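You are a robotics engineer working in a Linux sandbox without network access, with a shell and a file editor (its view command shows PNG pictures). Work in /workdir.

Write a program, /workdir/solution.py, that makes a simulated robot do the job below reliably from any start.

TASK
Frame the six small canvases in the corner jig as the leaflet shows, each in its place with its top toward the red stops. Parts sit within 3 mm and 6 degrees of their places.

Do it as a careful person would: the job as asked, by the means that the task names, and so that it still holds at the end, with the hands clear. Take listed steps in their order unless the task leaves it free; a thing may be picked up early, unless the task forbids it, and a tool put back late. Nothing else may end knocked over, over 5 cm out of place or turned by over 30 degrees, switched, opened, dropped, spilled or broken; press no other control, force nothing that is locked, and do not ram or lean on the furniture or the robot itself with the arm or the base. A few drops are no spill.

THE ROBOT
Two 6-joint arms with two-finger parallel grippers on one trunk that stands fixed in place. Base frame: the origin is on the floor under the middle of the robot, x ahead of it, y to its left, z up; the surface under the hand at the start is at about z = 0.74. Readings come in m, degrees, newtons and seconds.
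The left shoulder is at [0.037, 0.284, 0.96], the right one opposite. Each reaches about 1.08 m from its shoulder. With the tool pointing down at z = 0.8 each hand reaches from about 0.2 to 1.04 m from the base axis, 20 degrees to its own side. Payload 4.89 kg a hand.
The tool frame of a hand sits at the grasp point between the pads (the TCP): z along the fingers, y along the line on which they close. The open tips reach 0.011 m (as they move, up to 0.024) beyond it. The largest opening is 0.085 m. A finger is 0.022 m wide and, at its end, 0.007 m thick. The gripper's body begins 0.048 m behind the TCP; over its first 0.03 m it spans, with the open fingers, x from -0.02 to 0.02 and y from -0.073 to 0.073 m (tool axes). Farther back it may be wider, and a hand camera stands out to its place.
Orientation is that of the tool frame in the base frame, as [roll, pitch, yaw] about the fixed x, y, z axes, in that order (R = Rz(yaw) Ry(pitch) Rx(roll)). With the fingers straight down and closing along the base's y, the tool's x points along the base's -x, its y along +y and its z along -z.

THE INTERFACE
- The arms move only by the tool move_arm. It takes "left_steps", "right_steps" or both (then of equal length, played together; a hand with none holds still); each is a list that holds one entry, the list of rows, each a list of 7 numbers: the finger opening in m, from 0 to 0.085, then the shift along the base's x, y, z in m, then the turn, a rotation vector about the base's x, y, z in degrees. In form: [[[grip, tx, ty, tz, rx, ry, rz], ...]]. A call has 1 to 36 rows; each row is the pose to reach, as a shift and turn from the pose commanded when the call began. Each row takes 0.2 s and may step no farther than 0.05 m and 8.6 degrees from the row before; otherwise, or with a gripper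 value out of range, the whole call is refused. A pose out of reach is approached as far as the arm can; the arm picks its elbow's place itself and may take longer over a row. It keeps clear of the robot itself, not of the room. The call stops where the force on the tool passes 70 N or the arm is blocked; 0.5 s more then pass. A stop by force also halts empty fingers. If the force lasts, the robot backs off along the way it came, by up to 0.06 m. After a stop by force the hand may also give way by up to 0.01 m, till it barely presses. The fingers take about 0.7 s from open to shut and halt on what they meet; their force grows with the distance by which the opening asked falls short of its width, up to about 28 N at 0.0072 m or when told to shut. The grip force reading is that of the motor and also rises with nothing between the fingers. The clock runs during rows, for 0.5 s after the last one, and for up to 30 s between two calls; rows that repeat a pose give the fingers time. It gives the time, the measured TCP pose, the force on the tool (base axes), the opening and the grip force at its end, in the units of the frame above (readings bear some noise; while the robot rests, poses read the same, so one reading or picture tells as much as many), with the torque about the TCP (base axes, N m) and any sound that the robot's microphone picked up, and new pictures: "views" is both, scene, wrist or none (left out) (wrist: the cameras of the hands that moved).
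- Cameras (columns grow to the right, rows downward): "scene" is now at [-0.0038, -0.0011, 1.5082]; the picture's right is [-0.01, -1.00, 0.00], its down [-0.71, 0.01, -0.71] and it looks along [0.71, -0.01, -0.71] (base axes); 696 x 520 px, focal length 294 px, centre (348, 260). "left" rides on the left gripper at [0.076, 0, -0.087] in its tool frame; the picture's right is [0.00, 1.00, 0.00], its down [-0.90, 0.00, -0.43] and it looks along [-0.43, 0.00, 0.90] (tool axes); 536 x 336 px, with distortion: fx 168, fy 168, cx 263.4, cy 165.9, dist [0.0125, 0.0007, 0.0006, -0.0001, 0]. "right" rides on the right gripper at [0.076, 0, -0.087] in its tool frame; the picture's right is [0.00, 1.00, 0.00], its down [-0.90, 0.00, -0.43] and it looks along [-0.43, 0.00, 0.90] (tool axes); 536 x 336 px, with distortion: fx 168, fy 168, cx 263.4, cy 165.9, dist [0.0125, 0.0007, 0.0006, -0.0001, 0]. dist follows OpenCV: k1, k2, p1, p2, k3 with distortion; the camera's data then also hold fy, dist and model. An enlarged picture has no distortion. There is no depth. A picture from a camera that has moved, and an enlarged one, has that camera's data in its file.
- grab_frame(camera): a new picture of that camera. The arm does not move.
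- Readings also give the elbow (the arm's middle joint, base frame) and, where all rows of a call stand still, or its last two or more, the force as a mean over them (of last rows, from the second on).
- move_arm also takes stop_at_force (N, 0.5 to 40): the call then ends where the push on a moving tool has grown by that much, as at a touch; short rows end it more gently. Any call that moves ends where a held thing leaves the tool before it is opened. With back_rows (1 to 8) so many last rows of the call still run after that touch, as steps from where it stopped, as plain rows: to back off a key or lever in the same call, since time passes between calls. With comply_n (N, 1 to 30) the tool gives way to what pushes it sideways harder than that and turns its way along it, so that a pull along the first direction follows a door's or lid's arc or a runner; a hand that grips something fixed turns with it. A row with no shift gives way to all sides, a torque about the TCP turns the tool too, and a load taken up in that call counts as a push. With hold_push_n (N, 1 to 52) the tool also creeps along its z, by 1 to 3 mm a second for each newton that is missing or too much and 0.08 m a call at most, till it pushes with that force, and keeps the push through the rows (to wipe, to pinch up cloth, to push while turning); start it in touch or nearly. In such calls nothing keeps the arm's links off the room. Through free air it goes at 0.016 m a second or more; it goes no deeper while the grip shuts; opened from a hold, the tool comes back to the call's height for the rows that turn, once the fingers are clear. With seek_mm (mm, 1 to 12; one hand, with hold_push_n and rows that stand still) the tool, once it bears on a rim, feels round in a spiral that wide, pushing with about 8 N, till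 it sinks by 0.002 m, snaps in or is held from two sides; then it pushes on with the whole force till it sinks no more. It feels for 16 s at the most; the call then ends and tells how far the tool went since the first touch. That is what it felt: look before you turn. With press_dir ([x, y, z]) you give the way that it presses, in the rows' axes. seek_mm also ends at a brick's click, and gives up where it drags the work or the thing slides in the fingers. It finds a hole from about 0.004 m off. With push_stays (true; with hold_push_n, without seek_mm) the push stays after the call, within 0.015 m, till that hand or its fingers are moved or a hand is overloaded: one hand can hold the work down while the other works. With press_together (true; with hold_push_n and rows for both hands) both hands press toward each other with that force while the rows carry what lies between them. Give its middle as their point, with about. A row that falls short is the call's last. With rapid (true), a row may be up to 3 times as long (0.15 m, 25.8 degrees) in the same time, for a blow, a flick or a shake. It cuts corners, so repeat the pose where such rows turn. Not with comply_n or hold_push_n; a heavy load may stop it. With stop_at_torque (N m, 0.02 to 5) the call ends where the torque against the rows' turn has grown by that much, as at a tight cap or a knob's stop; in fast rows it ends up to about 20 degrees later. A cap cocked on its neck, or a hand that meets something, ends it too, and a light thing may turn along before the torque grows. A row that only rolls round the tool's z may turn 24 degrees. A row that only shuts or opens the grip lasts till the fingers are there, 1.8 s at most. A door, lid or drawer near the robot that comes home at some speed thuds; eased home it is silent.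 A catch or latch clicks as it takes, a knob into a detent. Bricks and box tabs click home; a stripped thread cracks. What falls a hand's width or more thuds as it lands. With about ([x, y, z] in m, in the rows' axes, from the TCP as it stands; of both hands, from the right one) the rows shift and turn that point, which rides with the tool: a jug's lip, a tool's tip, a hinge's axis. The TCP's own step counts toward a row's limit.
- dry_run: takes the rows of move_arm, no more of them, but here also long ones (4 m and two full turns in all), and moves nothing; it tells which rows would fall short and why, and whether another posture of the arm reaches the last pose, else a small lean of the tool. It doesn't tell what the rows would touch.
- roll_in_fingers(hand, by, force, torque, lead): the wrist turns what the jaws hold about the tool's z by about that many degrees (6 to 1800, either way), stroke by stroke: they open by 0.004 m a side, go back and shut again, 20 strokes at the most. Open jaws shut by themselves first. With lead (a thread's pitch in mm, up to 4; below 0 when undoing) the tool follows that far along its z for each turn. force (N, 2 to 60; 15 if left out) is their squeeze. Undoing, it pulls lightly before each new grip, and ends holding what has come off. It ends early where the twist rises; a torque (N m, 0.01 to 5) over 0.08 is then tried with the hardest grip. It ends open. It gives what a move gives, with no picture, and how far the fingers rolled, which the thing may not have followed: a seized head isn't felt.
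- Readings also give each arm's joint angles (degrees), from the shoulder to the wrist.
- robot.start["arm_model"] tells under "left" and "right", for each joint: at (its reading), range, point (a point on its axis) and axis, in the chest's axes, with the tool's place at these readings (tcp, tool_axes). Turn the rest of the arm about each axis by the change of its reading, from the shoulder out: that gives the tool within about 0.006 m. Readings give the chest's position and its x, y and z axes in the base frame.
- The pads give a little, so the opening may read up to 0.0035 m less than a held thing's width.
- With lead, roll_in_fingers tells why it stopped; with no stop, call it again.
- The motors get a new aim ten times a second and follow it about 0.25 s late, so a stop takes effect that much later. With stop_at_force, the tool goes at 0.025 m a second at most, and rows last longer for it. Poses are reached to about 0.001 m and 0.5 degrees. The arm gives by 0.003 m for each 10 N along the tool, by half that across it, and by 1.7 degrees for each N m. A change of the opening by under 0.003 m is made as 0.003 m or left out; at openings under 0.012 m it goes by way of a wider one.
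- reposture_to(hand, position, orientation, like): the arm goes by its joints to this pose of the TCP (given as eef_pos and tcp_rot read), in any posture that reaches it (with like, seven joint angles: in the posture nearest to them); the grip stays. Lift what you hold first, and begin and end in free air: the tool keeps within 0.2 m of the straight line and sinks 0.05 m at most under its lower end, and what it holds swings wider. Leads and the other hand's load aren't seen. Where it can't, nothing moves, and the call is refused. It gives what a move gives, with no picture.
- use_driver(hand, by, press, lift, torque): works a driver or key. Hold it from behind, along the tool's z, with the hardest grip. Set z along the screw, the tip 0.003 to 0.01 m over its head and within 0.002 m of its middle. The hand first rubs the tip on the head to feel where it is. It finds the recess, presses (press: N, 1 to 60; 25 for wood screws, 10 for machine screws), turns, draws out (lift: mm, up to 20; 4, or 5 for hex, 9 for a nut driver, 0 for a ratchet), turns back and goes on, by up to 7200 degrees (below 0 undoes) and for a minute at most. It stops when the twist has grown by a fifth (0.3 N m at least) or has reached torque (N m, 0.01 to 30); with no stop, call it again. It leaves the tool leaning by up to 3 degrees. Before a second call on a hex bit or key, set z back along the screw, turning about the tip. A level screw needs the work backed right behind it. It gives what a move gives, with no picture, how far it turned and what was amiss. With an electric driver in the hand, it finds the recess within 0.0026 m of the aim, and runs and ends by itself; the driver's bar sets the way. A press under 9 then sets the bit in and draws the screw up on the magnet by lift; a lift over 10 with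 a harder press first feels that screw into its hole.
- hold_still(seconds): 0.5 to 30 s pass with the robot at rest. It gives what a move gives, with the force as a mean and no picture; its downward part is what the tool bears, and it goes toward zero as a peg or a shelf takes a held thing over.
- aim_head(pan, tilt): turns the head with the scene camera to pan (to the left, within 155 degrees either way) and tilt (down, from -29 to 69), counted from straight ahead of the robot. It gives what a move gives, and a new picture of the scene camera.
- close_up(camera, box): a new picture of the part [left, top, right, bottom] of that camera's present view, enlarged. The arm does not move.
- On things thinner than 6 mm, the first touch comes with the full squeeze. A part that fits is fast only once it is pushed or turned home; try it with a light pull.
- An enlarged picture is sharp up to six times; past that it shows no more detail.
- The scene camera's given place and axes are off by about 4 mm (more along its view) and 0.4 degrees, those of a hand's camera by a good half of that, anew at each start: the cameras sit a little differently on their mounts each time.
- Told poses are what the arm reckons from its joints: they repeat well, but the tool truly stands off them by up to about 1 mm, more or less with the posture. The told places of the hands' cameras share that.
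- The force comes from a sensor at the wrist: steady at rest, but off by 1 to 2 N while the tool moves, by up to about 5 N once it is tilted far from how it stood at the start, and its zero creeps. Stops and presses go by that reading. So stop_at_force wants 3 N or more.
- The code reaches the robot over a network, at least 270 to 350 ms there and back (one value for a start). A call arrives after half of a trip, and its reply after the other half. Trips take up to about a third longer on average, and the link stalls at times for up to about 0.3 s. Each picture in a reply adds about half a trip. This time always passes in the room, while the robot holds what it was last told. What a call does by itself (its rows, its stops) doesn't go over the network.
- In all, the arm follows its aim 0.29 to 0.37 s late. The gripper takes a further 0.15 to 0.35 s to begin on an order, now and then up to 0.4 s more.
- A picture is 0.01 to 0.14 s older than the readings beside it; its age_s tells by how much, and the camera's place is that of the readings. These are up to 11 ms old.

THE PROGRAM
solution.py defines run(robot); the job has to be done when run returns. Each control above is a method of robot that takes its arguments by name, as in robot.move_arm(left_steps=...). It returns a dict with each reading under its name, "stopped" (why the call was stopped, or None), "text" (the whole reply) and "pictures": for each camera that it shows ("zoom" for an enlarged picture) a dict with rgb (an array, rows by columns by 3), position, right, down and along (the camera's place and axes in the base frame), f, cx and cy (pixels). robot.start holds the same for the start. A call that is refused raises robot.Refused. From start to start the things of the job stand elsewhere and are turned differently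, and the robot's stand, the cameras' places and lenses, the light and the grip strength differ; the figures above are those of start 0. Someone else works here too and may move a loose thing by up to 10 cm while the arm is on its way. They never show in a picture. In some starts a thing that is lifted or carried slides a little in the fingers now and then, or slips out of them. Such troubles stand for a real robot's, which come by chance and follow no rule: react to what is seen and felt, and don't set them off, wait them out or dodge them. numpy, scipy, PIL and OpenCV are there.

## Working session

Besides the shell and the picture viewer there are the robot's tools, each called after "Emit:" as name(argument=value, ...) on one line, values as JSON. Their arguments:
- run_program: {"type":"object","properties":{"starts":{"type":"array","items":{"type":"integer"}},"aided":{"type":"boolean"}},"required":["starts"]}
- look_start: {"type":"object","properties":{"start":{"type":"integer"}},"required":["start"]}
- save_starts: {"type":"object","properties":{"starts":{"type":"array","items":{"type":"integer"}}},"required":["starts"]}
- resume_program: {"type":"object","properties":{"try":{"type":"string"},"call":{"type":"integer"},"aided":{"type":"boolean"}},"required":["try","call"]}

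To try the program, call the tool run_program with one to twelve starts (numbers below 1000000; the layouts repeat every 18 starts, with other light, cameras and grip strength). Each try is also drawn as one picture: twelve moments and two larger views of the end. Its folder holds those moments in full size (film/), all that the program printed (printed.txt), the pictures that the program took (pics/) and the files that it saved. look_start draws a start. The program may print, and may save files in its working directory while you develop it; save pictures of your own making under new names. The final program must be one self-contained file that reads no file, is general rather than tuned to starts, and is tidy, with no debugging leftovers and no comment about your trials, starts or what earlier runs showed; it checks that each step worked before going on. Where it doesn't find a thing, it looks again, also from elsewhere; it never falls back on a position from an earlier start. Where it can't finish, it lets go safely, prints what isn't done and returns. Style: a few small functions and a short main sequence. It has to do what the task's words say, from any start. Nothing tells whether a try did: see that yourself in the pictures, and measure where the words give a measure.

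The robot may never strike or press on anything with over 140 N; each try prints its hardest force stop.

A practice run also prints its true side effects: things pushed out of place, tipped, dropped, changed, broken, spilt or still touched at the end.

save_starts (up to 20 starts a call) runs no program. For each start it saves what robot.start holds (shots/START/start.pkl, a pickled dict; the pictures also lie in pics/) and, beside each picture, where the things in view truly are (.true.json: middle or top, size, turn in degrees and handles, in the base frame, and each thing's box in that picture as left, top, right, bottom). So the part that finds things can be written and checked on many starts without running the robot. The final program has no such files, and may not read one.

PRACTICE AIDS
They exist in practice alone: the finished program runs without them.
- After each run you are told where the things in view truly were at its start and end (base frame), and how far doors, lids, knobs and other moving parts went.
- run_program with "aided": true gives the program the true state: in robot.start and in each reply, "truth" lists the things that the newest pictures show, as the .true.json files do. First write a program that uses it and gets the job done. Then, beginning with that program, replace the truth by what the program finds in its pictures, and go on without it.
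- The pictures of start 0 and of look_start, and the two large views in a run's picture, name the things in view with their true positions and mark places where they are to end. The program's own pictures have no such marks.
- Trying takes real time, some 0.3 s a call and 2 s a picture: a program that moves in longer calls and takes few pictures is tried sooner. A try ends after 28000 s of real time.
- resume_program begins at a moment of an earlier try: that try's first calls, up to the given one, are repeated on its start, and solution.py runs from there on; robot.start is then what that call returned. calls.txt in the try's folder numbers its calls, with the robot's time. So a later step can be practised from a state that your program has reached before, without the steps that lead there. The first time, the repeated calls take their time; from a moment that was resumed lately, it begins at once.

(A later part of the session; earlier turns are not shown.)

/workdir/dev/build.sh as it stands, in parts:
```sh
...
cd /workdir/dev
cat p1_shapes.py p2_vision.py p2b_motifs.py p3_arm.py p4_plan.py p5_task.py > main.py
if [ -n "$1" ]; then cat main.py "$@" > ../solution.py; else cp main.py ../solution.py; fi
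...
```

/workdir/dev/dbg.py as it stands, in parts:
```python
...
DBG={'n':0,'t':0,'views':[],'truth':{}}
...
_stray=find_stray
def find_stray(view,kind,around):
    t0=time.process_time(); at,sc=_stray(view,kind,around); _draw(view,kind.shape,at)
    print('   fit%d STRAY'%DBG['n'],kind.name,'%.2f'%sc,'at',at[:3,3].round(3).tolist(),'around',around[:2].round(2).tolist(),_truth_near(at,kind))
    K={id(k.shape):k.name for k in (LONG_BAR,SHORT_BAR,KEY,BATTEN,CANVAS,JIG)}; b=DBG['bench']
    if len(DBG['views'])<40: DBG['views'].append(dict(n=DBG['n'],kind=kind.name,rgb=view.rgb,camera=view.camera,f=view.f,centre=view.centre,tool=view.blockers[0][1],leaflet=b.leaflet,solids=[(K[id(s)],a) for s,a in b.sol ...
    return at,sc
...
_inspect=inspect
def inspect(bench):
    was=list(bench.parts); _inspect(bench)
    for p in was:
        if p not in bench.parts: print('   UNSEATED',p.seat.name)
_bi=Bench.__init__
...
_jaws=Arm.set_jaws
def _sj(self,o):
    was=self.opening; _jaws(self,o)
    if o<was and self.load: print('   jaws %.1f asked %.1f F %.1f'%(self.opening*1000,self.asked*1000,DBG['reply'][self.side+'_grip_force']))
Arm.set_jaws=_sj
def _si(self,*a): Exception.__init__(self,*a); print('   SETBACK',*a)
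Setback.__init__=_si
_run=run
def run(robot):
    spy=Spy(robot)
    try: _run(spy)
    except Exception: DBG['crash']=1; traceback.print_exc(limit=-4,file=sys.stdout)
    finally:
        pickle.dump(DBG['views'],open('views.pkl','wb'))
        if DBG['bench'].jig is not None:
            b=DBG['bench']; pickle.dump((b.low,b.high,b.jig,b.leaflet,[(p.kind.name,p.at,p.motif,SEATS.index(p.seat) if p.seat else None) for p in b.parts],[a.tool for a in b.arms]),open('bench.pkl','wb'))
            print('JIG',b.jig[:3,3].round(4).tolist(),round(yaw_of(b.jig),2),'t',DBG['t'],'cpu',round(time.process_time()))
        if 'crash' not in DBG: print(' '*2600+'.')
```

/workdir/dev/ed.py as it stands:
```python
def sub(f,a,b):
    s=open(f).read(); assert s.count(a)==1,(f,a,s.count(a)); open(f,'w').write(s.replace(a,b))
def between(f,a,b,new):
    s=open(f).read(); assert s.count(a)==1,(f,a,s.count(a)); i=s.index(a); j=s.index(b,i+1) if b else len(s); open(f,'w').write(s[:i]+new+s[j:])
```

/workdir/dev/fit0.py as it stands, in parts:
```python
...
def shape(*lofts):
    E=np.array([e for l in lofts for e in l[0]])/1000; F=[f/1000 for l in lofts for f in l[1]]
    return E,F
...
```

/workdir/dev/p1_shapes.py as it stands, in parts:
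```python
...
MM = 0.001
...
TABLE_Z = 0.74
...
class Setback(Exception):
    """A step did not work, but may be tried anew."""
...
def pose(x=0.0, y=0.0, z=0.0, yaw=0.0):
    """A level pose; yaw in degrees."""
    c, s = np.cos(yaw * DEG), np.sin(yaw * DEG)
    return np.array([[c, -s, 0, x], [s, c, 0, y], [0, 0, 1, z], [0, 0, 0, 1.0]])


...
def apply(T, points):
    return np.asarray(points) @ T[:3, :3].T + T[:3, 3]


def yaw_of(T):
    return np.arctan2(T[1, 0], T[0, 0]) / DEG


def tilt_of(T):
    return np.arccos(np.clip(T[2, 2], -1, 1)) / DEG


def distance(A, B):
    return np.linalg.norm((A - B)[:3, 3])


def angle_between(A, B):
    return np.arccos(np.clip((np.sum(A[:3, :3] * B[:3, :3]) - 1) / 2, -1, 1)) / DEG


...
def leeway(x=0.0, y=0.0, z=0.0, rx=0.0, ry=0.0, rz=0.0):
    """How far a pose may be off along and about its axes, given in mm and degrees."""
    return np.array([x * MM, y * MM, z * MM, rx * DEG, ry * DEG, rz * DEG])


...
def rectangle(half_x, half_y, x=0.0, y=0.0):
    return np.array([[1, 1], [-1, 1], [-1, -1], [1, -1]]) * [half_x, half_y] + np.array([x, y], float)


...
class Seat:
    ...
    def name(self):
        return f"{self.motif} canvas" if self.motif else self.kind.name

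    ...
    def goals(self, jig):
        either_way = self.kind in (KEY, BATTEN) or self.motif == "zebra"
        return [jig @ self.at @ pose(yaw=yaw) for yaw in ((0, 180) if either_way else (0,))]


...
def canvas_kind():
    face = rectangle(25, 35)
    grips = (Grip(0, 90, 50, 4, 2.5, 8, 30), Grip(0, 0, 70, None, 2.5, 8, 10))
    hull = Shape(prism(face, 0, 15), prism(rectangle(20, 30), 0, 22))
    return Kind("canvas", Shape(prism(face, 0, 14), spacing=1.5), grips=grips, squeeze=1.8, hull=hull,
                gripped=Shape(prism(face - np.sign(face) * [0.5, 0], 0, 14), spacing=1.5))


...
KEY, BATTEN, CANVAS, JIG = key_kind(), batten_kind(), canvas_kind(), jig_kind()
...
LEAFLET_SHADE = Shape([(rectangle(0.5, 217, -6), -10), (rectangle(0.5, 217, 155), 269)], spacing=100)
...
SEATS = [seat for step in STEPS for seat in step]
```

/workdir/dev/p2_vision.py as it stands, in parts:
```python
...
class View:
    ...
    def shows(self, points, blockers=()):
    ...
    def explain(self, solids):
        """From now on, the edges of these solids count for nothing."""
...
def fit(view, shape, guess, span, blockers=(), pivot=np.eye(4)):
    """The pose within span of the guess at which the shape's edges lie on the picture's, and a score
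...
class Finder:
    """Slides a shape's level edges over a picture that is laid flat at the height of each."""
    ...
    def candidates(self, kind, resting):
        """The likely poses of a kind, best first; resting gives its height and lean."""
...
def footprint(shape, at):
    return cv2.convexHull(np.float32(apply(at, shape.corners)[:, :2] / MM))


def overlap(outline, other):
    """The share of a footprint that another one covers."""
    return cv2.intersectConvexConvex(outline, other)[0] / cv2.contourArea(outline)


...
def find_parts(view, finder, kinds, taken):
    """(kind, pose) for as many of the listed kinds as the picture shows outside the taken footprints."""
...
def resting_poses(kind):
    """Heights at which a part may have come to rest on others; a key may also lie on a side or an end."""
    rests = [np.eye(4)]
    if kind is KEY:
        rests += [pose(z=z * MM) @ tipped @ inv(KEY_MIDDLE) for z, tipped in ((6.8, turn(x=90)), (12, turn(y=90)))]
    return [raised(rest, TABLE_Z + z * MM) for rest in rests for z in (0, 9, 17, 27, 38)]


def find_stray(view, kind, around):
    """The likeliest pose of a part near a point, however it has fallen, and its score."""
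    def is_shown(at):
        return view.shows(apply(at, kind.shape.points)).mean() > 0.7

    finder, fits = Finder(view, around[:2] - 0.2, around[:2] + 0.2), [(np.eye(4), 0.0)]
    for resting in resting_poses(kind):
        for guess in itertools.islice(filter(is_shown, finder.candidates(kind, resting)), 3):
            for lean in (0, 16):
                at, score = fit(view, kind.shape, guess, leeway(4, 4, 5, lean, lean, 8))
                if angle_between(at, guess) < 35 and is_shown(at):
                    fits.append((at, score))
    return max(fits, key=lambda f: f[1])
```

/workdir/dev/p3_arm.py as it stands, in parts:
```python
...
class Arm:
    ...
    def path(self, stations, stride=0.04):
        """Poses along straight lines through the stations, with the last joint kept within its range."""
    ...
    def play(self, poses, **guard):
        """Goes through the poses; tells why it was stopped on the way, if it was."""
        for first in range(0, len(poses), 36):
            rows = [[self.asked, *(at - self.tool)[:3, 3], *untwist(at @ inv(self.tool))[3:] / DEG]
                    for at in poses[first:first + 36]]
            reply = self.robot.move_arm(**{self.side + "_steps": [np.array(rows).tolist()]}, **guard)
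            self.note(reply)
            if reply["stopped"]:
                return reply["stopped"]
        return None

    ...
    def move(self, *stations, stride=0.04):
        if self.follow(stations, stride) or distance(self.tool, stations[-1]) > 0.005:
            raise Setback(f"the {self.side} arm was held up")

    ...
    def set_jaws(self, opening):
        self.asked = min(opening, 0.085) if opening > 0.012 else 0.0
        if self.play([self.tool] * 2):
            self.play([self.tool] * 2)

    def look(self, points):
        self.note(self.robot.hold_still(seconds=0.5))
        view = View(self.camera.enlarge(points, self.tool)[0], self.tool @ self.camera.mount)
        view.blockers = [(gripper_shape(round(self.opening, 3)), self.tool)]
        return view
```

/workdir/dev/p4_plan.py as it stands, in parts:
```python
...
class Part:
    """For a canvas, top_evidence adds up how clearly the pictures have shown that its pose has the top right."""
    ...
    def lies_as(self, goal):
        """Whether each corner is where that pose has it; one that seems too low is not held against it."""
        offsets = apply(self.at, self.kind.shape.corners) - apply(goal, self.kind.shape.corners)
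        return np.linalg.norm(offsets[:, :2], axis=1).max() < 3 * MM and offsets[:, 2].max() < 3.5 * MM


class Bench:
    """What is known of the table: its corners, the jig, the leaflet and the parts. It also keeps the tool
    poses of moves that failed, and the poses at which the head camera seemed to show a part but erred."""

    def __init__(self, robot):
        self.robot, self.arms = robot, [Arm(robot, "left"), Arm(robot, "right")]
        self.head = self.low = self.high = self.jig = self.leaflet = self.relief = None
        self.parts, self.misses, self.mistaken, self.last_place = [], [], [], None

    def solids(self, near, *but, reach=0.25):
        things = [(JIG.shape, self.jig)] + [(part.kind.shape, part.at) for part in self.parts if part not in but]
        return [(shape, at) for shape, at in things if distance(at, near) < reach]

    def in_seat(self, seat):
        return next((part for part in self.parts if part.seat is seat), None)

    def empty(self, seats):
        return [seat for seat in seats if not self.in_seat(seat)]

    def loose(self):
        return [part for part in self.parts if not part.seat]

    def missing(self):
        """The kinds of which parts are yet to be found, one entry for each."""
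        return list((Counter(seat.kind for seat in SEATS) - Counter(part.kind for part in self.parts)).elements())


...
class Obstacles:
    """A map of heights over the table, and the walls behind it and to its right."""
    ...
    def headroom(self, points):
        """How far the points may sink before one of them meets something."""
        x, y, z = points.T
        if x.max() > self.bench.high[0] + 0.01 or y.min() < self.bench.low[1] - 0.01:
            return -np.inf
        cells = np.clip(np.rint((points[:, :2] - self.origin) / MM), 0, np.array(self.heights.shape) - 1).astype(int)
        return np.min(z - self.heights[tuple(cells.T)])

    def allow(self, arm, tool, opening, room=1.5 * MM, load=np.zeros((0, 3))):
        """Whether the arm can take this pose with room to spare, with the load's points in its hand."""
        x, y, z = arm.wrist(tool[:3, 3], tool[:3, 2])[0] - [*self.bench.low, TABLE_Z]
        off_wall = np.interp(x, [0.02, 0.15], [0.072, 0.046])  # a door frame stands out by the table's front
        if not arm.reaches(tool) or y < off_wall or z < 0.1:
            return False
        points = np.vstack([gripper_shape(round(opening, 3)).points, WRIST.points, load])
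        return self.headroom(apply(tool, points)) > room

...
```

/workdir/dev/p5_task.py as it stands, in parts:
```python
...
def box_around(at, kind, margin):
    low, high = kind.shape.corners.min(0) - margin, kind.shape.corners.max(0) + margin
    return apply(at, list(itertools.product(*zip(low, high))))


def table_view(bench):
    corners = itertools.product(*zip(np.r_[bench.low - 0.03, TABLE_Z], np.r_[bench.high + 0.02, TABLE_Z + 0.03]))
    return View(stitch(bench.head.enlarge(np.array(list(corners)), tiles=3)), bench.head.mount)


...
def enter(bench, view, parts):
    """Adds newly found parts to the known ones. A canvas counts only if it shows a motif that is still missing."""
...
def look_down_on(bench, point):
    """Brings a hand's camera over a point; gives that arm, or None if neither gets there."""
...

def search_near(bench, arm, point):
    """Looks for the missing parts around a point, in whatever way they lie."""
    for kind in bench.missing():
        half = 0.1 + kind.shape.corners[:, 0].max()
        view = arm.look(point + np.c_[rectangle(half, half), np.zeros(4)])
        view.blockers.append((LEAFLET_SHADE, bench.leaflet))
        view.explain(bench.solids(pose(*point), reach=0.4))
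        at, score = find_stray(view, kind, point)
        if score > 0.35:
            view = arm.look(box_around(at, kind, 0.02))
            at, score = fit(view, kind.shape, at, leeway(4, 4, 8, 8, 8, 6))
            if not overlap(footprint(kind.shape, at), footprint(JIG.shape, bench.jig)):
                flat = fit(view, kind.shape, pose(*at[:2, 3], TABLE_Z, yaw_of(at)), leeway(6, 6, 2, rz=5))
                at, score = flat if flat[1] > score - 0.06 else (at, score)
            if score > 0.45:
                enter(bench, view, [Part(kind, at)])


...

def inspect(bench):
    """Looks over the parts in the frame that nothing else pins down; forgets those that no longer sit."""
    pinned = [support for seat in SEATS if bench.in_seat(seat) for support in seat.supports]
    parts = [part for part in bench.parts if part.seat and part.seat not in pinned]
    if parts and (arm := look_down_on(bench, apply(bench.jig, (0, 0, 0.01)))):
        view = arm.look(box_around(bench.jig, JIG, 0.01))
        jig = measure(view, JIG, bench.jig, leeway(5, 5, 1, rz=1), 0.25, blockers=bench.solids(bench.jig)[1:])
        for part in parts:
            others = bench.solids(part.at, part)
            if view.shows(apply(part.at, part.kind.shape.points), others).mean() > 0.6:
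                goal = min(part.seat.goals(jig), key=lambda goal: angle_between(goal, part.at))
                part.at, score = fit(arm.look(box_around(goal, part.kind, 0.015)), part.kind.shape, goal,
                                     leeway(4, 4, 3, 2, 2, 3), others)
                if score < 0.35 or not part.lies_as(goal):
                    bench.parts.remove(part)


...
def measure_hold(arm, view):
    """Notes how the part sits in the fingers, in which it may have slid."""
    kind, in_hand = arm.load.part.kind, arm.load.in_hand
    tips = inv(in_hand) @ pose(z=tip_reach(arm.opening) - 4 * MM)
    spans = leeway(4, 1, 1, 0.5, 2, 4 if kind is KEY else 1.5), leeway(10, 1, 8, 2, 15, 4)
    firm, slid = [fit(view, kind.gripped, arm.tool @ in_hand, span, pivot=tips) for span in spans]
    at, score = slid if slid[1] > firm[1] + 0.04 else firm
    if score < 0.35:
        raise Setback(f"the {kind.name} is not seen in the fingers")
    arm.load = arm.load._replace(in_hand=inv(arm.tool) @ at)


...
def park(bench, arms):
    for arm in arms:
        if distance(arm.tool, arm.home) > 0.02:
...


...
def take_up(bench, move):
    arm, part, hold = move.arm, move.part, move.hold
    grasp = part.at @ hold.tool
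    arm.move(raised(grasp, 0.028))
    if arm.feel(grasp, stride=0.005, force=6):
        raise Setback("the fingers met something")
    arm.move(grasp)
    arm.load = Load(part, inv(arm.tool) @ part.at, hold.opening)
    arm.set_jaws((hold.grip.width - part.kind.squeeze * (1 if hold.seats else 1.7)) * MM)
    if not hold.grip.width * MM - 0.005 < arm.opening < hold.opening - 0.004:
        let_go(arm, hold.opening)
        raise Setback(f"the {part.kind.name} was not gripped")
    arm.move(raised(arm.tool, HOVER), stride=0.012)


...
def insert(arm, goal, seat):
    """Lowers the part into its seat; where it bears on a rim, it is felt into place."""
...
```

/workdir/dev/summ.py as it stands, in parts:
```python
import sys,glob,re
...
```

```bash
cd /workdir/dev && python3 - <<'E'
from ed import *
sub('p1_shapes.py','squeeze=1.8','squeeze=3.3')
sub('p3_arm.py','distance(self.tool, stations[-1]) > 0.005','distance(self.tool, stations[-1]) > 0.01')
sub('p3_arm.py','''        if self.play([self.tool] * 2):
            self.play([self.tool] * 2)
''','''        return self.play([self.tool] * 2)
''')
between('p2_vision.py','def find_stray','','''def find_stray(view, kind, around, could_rest):
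    """The likeliest pose of a part near a point, however it has fallen, and its score."""
    def is_possible(at):
        return could_rest(kind, at) and view.shows(apply(at, kind.shape.points)).mean() > 0.7

    finder, fits = Finder(view, around[:2] - 0.2, around[:2] + 0.2), [(np.eye(4), 0.0)]
    for resting in resting_poses(kind):
        for guess in itertools.islice(filter(is_possible, finder.candidates(kind, resting)), 3):
            for lean in (0, 16):
                at, score = fit(view, kind.shape, guess, leeway(4, 4, 5, lean, lean, 8))
                if angle_between(at, guess) < 35 and is_possible(at):
                    fits.append((at, score))
    return max(fits, key=lambda f: f[1])
''')
sub('p4_plan.py','''    def allow(self, arm''','''    def could_rest(self, kind, at):
        """Whether a part at this pose would lie on something, neither in the air nor sunk into it."""
        beside_leaflet = overlap(footprint(kind.shape, at), footprint(LEAFLET_SHADE, self.bench.leaflet)) < 0.3
        gap = self.headroom(apply(at, kind.shape.points))
        return at[0, 3] > self.bench.low[0] and beside_leaflet and -0.012 < gap < 0.006

    def allow(self, arm''')
between('p4_plan.py','        """Whether each corner is where','\n\nclass Bench','''        """Whether each corner is where that pose has it."""
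        offsets = apply(self.at, self.kind.shape.corners) - apply(goal, self.kind.shape.corners)
        aside, up = np.linalg.norm(offsets[:, :2], axis=1), offsets[:, 2]
        return aside.max() < 3 * MM and up.max() < 3.5 * MM and up.mean() > -5 * MM
''')
f='p5_task.py'
between(f,'def search_near','def inspect','''def look_again(bench, kind, guess):
    """Looks down on a pose, and enters the part that lies there, if one does."""
    if arm := look_down_on(bench, guess[:3, 3]):
        view = arm.look(box_around(guess, kind, 0.02))
        at, score = fit(view, kind.shape, guess, leeway(5, 5, 5, 8, 8, 6), bench.solids(guess))
        if tilt_of(at) < 20 and not overlap(footprint(kind.shape, at), footprint(JIG.shape, bench.jig)):
            flat = fit(view, kind.shape, pose(*at[:2, 3], TABLE_Z, yaw_of(at)), leeway(6, 6, 2, rz=5))
            at, score = flat if flat[1] > score - 0.06 else (at, score)
        if score > 0.5 and Obstacles(bench).could_rest(kind, at):
            enter(bench, view, [Part(kind, at)])


def search_near(bench, point):
    """Looks for the missing parts around a point, in whatever way they lie."""
    for kind in bench.missing():
        if arm := look_down_on(bench, point):
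            half = 0.1 + kind.shape.corners[:, 0].max()
            view = arm.look(point + np.c_[rectangle(half, half), np.zeros(4)])
            view.explain(bench.solids(pose(*point), reach=0.4))
            at, score = find_stray(view, kind, point, Obstacles(bench).could_rest)
            if score > 0.35:
                look_again(bench, kind, at)


def survey(bench):
    """Finds the missing parts that the head camera shows on the table."""
    park(bench, bench.arms)
    view = table_view(bench)
    view.blockers = [(LEAFLET_SHADE, bench.leaflet)]
    finder = Finder(view, bench.low - 0.02, bench.high + 0.02)
    taken = [footprint(JIG.shape, bench.jig), footprint(LEAFLET_SHADE, bench.leaflet)]
    found = find_parts(view, finder, bench.missing(), taken)
    enter(bench, view, [Part(kind, at) for kind, at in found if all(distance(at, no) > 0.008 for no in bench.mistaken)])


def take_stock(bench):
    """Finds the loose parts anew. What the head camera does not show, the hands' cameras look for:
    where it last lay, then where a hand last worked, and from there outward all over the table."""
    earlier, bench.parts = bench.loose(), [part for part in bench.parts if part.seat]
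    survey(bench)
    for part in earlier:
        if part.kind in bench.missing() and Obstacles(bench).could_rest(part.kind, part.at):
            look_again(bench, part.kind, part.at)
    start = bench.jig[:2, 3] if bench.last_place is None else bench.last_place
    grid = itertools.product(*[np.arange(low + 0.07, high, 0.15) for low, high in zip(bench.low, bench.high)])
    for place in sorted([start, *grid], key=lambda place: np.linalg.norm(place - start)):
        search_near(bench, np.r_[place, TABLE_Z])


''')
sub(f,"forgets those that no longer sit","those that no longer sit count as loose")
sub(f,"                    bench.parts.remove(part)","                    part.seat = None")
sub(f,'''    if score < 0.35:
        raise Setback(f"the {kind.name} is not seen in the fingers")''','''    if score < 0.42:
        raise Setback(f"the {kind.name} is not seen in the fingers")''')
sub(f,'''    arm.set_jaws((hold.grip.width - part.kind.squeeze * (1 if hold.seats else 1.7)) * MM)
    if not hold.grip.width * MM - 0.005 < arm.opening < hold.opening - 0.004:''','''    slipped = arm.set_jaws((hold.grip.width - part.kind.squeeze) * MM)
    if slipped or not hold.grip.width * MM - 0.005 < arm.opening < hold.opening - 0.004:''')
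sub('dbg.py','def find_stray(view,kind,around):','def find_stray(view,kind,around,cr):')
sub('dbg.py','_stray(view,kind,around);','_stray(view,kind,around,cr);')
sub('dbg.py',"    was=list(bench.parts); _inspect(bench)\n    for p in was:\n        if p not in bench.parts: print('   UNSEATED',p.seat.name)","    was=[(p,p.seat) for p in bench.parts if p.seat]; _inspect(bench)\n    for p,s in was:\n        if not p.seat: print('   UNSEATED',s.name)")
sub('dbg.py',"was=self.opening; _jaws(self,o)","was=self.opening; r=_jaws(self,o)")
sub('dbg.py',"Arm.set_jaws=_sj","    return r\nArm.set_jaws=_sj")
# true final state, from the aid, judged against the seats
sub('dbg.py',"        pickle.dump(DBG['views']","        if robot.start.get('truth'): verdict(spy)\n        pickle.dump(DBG['views']")
sub('dbg.py',"_run=run\n",'''def verdict(spy):
    b=DBG['bench']
    if b.jig is None: return
    T=[t for t in spy.aim_head(pan=-4,tilt=46)['truth'] if 'size' in t and 'turn' not in t and any(w in t['name'] for w in('bar','key','batten','canvas'))]
    T=list({(t['name'],tuple(t['centre'])):t for t in T}.values()); bad=[]; worst=0
    for s in SEATS:
        g=b.jig@s.at; c=apply(g,(s.kind.shape.corners.min(0)+s.kind.shape.corners.max(0))/2*[1,1,1])
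        C=[t for t in T if (s.motif or s.kind.name.split()[0]) in t['name']]
        t=min(C,key=lambda t:np.linalg.norm(c-t['centre'])) if C else None
        d=np.linalg.norm((c-t['centre'])[:2]) if t else 9
        per=180 if len(s.goals(b.jig))>1 else 360; dy=abs((t['yaw']-yaw_of(g)+per/2)%per-per/2) if t else 0
        if d>.003 or dy>4 or not -.002<t['centre'][2]-c[2]<.006: bad.append((s.name,t and t['centre'],t and t['yaw']))
        else: worst=max(worst,d)
    print('VERDICT','OK' if not bad else bad[:4],'worst %.1f'%(worst*1000))
_run=run
''')
E
./build.sh dbg.py
grep -h measure_hold ../runs/019*/printed.txt ../runs/020*/printed.txt | awk '{print $3}' | sort -n | head -14 | tr '\n' ' '; python3 -c "
import sys; sys.path.insert(0,'.')
from data import *; print(survey(0)['truth'][0])"
```

```text
1372 main.py
0.26 0.27 0.31 0.37 0.54 0.56 0.57 0.57 0.57 0.58 0.59 0.59 0.59 0.59 {'name': 'long frame bar', 'centre': [0.71, 0.083, 0.752], 'size': [0.232, 0.044, 0.024], 'yaw': 7.0, 'tilt': 0, 'foot_top_z': [0.74, 0.764]}
```

Emit:
run_program(starts=[3], aided=true)

```text
start 3: the program ran to its end; ended at 1360 s after 735 calls; force stops 0; side effects: none; picture: runs/021_start3/film.png
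truly, at the start (base frame, m): long frame bar middle [0.73, 0.084, 0.752], turned 5.0 degrees; short frame bar middle [0.699, 0.162, 0.752], turned 4.0 degrees; long frame bar middle [0.716, -0.275, 0.752], turned 6.0 degrees; short frame bar middle [0.674, -0.375, 0.752], turned -3.0 degrees; bow tie key middle [0.863, -0.306, 0.747], turned -116.0 degrees; bow tie key middle [0.995, 0.187, 0.747], turned -13.0 degrees; bow tie key middle [0.597, 0.234, 0.747], turned 22.0 degrees; mounting batten middle [0.695, 0.325, 0.748], turned 83.0 degrees; mounting batten middle [0.701, -0.461, 0.748], turned 2.0 degrees; dandelion canvas middle [0.739, -0.54, 0.751], turned -98.0 degrees; zebra canvas middle [0.888, -0.388, 0.748], turned 3.0 degrees; ladybird canvas middle [1.038, 0.264, 0.751], turned -145.0 degrees; leopard canvas middle [0.898, 0.21, 0.748], turned 27.0 degrees; ginkgo canvas middle [1.045, -0.442, 0.748], turned 146.0 degrees; knot canvas middle [0.804, 0.377, 0.75], turned 154.0 degrees; teal t-shirt middle [0.722, 0.624, 0.766], its own corners (two of the hem, then the upper outer ends) [[0.74, 0.616, 0.741], [0.706, 0.675, 0.741], [0.684, 0.711, 0.745], [0.788, 0.551, 0.741]], the middle of its top edge [0.722, 0.739, 0.741], 24% lying open
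truly, at the end (base frame, m): long frame bar middle [0.844, -0.105, 0.761], turned 90.0 degrees; short frame bar middle [0.765, -0.01, 0.761], turned -180.0 degrees; long frame bar middle [0.686, -0.106, 0.761], turned -90.0 degrees; short frame bar middle [0.765, -0.2, 0.761], turned 0.0 degrees; bow tie key middle [0.836, -0.192, 0.756], turned -137.0 degrees; bow tie key middle [0.694, -0.019, 0.756], turned 43.0 degrees; bow tie key middle [0.836, -0.018, 0.756], turned -45.0 degrees; bow tie key middle [0.694, -0.192, 0.756], turned -45.0 degrees; mounting batten middle [0.722, -0.106, 0.765], turned 90.0 degrees; mounting batten middle [0.807, -0.106, 0.765], turned -90.0 degrees; dandelion canvas middle [0.807, -0.04, 0.776], turned -90.0 degrees; zebra canvas middle [0.807, -0.106, 0.773], turned 90.0 degrees; ladybird canvas middle [0.806, -0.172, 0.776], turned -90.0 degrees; leopard canvas middle [0.722, -0.039, 0.773], turned -90.0 degrees; ginkgo canvas middle [0.722, -0.105, 0.773], turned -90.0 degrees; knot canvas middle [0.722, -0.172, 0.775], turned -90.0 degrees
                                                                                                                                                                                                                                                                                                                                                                                                                                                                                                                                                                                                                                                                                                                                                                                                                                                                                                                                                                                                                                                                                                                                                                                                                                                                                                                                                 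                                                                                                                                                                                                                                                                                                                                                                                                                                                                                                                                                                                                                                                                                                                                                                                                                                                                                                                                                                                                                                                                                                                                                                                                                                                 .
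```

```bash
cd /workdir/dev && python3 summ.py 021 | cut -c1-170 | head -30; awk '/^t[0-9]+ /{c=$3} (c~/zeb|dan|lad|leo|gin|kno/) && /jaws|guard 12|SEEK/ {printf "%s:%s; ", substr(c,1,3), substr($0,4,52)}' ../runs/021_start3/printed.txt | sed 's/asked//g; s/guard 12//g; s/  */ /g'
```

```text
== 021_start3
  t35 #21 long bar right from [0.718, -0.277] w 10 lean 0 skew 0 to [0.079, 0.0]  
      #30 guard None z 0.8296 [-0.2, -0.6, 0.3]  the held thing left the too | SETBACK the part has slipped in the fingers
      stock 15 missing ['long bar'] [('zeb', 0.0), ('lad', 0.57), ('dan', 0.36), ('leo', 0.61), ('kno', 0.09), ('gin', 0.81)]
      ENTER long bar in  perched truth [0.83, -0.115, 0.766] off [ 1. -0.  1.] yaw 89.0/-90 tilt 4/4
  t114 #48 long bar right from [0.831, -0.116] w 10 lean 0 skew 0 to [-0.041, -0.185] STAGE PERCHED
  t328 #174 bow tie key right from [0.864, -0.307] w 13.6 lean 0 skew 0 to [0.071, -0.087]  
      #193 SEEK None z 0.7828 [0.4, 0.0, 1.5]  it sank and bears again, or is held fro ['the right tool went since the first touch: [0.0, 0.0002, -0.0068]']
  t410 #218 bow tie key left from [0.865, 0.089] w 13.6 lean 0 skew 0 to [0.071, 0.087]  
      fit66 put_in 0.56 [0.8 -0.8 2.6|-3.6 2.1 0.3] f871 | SETBACK the bow tie key does not sit right
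      stock 9 missing ['bow tie key'] [('zeb', -0.0), ('dan', 0.36), ('lad', 0.57), ('leo', 0.61), ('kno', 0.09), ('gin', 0.8)]
      ENTER bow tie key in seat perched truth [0.836, -0.018, 0.756] off [ 0. -1.  2.] yaw -45.0/135 tilt 0/0
  t628 #340 batten right from [0.725, -0.331] w 49.4 lean 0 skew 0 to [0.042, 0.0]  
      fit95 measure_seat 0.00 [-0.0 -0.0 -0.0|0.0 0.0 0.0] f177 | SETBACK the short bar is not seen where it should be
  t687 #375 batten right from [0.727, -0.333] w 49.4 lean 0 skew 0 to [0.042, 0.0]  
      #384 guard None z 0.8264 [0.2, -0.6, 0.8]  the held thing left the too | SETBACK the part has slipped in the fingers
      stock 6 missing ['batten'] [('dan', 0.36), ('lad', 0.57), ('zeb', -0.0), ('leo', 0.61), ('kno', 0.09), ('gin', 0.8)]
      ENTER batten in  perched truth [0.786, -0.149, 0.772] off [ 0. -0.  1.] yaw 76.0/76 tilt 8/8
  t771 #416 batten left from [0.787, -0.15] w 49.4 lean 0 skew 0 to [-0.0, 0.195] STAGE PERCHED
  t806 #432 batten right from [0.765, 0.09] w 49.4 lean 0 skew 0 to [0.042, 0.0]  
      fit115 sight 0.13 [6.3 -7.3 0.2|0.0 0.0 -4.4] f206 | SETBACK the batten is not where it was seen
  t1057 #571 leopard left from [0.899, 0.21] w 50 lean 0 skew 0 to [-0.042, 0.066]  
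      #590 SEEK None z 0.7886 [-0.9, 2.7, 0.8]  the held thing left the tool; the comma ['the left tool went since the first touch: [0.0022, 0.0002, -0.0058
  t1105 #594 knot left from [0.805, 0.377] w 50 lean 0 skew 0 to [-0.042, -0.066]  
      jaws 56.9 asked 46.7 F 0.0 | SETBACK the canvas was not gripped
  t1150 #622 knot left from [0.805, 0.376] w 50 lean 0 skew 0 to [-0.042, -0.066]  
      fit172 measure_seat 0.67 [0.7 -1.0 0.3|-0.0 0.0 -0.6] f314 | SETBACK the left arm was held up
      #638 guard 4 z 0.7642 [0.7, 0.3, 2.5]  the held thing left the tool; t | SETBACK the part has slipped in the fingers
  t1292 #696 ginkgo right from [0.884, -0.391] w 50 lean 0 skew 0 to [-0.042, 0.0]  
      #714 SEEK None z 0.7868 [1.3, 0.3, 1.3]  it sank and bears again, or is held fro ['the right tool went since the first touch: [-0.0013, -0.0003, -0.00
zeb:jaws 47.9 46.7 F 5.2; zeb:#493 z 0.7941 [-0.1, -0.6, 7.1] ; dan:jaws 68.0 66.7 F 2.9; dan:jaws 47.9 46.7 F 2.5; dan:#529 z 0.7942 [-0.4, 0.7, 6.0] ; lad:jaws 47.5 46.7 F 4.1; lad:jaws 47.2 46.7 F 4.0; lad:#567 z 0.7950 [0.9, -0.7, 5.9] ; leo:jaws 48.2 46.7 F 5.5; leo:#589 z 0.7946 [-1.0, 1.4, 7.0] ; leo:#590 SEEK None z 0.7886 [-0.9, 2.7, 0.8] the held t; kno:jaws 56.9 46.7 F 0.0; kno:jaws 47.5 46.7 F 4.1; kno:jaws 47.9 46.7 F 3.6; kno:#676 z 0.7939 [-0.9, 0.4, 4.4] ; gin:jaws 68.4 66.7 F 3.2; gin:jaws 48.2 46.7 F 5.0; gin:#713 z 0.7941 [-0.7, -1.1, 7.0] ; gin:#714 SEEK None z 0.7868 [1.3, 0.3, 1.3] it sank and; 
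```

```bash
cd /workdir/dev && grep -A5 "^t1105" ../runs/021_start3/printed.txt | cut -c1-130; grep -A12 "^t1150" ../runs/021_start3/printed.txt | cut -c1-130; grep -E "VERDICT|All six|Not in" ../runs/021_start3/printed.txt; sed -n 634,638p ../runs/021_start3/calls.txt | tr '\n' ';'; grep -A8 "^t628" ../runs/021_start3/printed.txt | cut -c1-100 | tail -5
```

```text
t1105 #594 knot left from [0.805, 0.377] w 50 lean 0 skew 0 to [-0.042, -0.066]  
   fit162 sight 0.86 [1.4 1.0 1.3|0.0 0.0 -0.1] f512
   #599 guard 6 z 0.7642 [0.2, -0.2, 0.4]  
   #601 guard None z 0.7635 [0.3, -0.4, 0.3]  the held thing left the tool; the comma 
   jaws 56.9 asked 46.7 F 0.0
   SETBACK the canvas was not gripped
t1150 #622 knot left from [0.805, 0.376] w 50 lean 0 skew 0 to [-0.042, -0.066]  
   fit169 sight 0.85 [1.2 1.1 1.1|0.0 0.0 -0.2] f507
   #627 guard 6 z 0.7630 [0.0, -0.2, 0.2]  
   jaws 47.5 asked 46.7 F 4.1
   fit170 measure_hold 0.57 [-0.6 1.2 -0.9|3.3 0.0 0.8] f314
   fit171 measure_hold 0.70 [0.1 4.2 4.2|15.0 -0.2 -0.4] f314
   fit172 measure_seat 0.67 [0.7 -1.0 0.3|-0.0 0.0 -0.6] f314
   SETBACK the left arm was held up
Setback: the left arm was held up
   #638 guard 4 z 0.7642 [0.7, 0.3, 2.5]  the held thing left the tool; the comma 
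   SETBACK the part has slipped in the fingers
   #639 guard 4 z 0.7642 [0.3, 0.0, 1.8]  the force on the tool changed by as muc 
   fit173 inspect 0.86 [0.4 -0.0 -0.3|0.0 0.0 0.1] f220
All six canvases are framed.
VERDICT [('long bar', [0.844, -0.105, 0.761], 90.0), ('long bar', [0.686, -0.106, 0.761], -90.0), ('short bar', [0.765, -0.01, 0.761], -180.0), ('short bar', [0.765, -0.2, 0.761], 0.0)] worst 1.7
634 1174.6 s close_up;635 1176.3 s move_arm;636 1182.5 s move_arm;637 1183.7 s move_arm;638 1186.4 s move_arm;   fit93 measure_hold 0.68 [-0.4 0.4 -0.1|0.1 -0.3 0.2] f177
   fit94 measure_hold 0.70 [-0.4 0.4 -0.1|0.6 -0.3 0.2] f177
   fit95 measure_seat 0.00 [-0.0 -0.0 -0.0|0.0 0.0 0.0] f177
   SETBACK the short bar is not seen where it should be
Setback: the short bar is not seen where it should be
```

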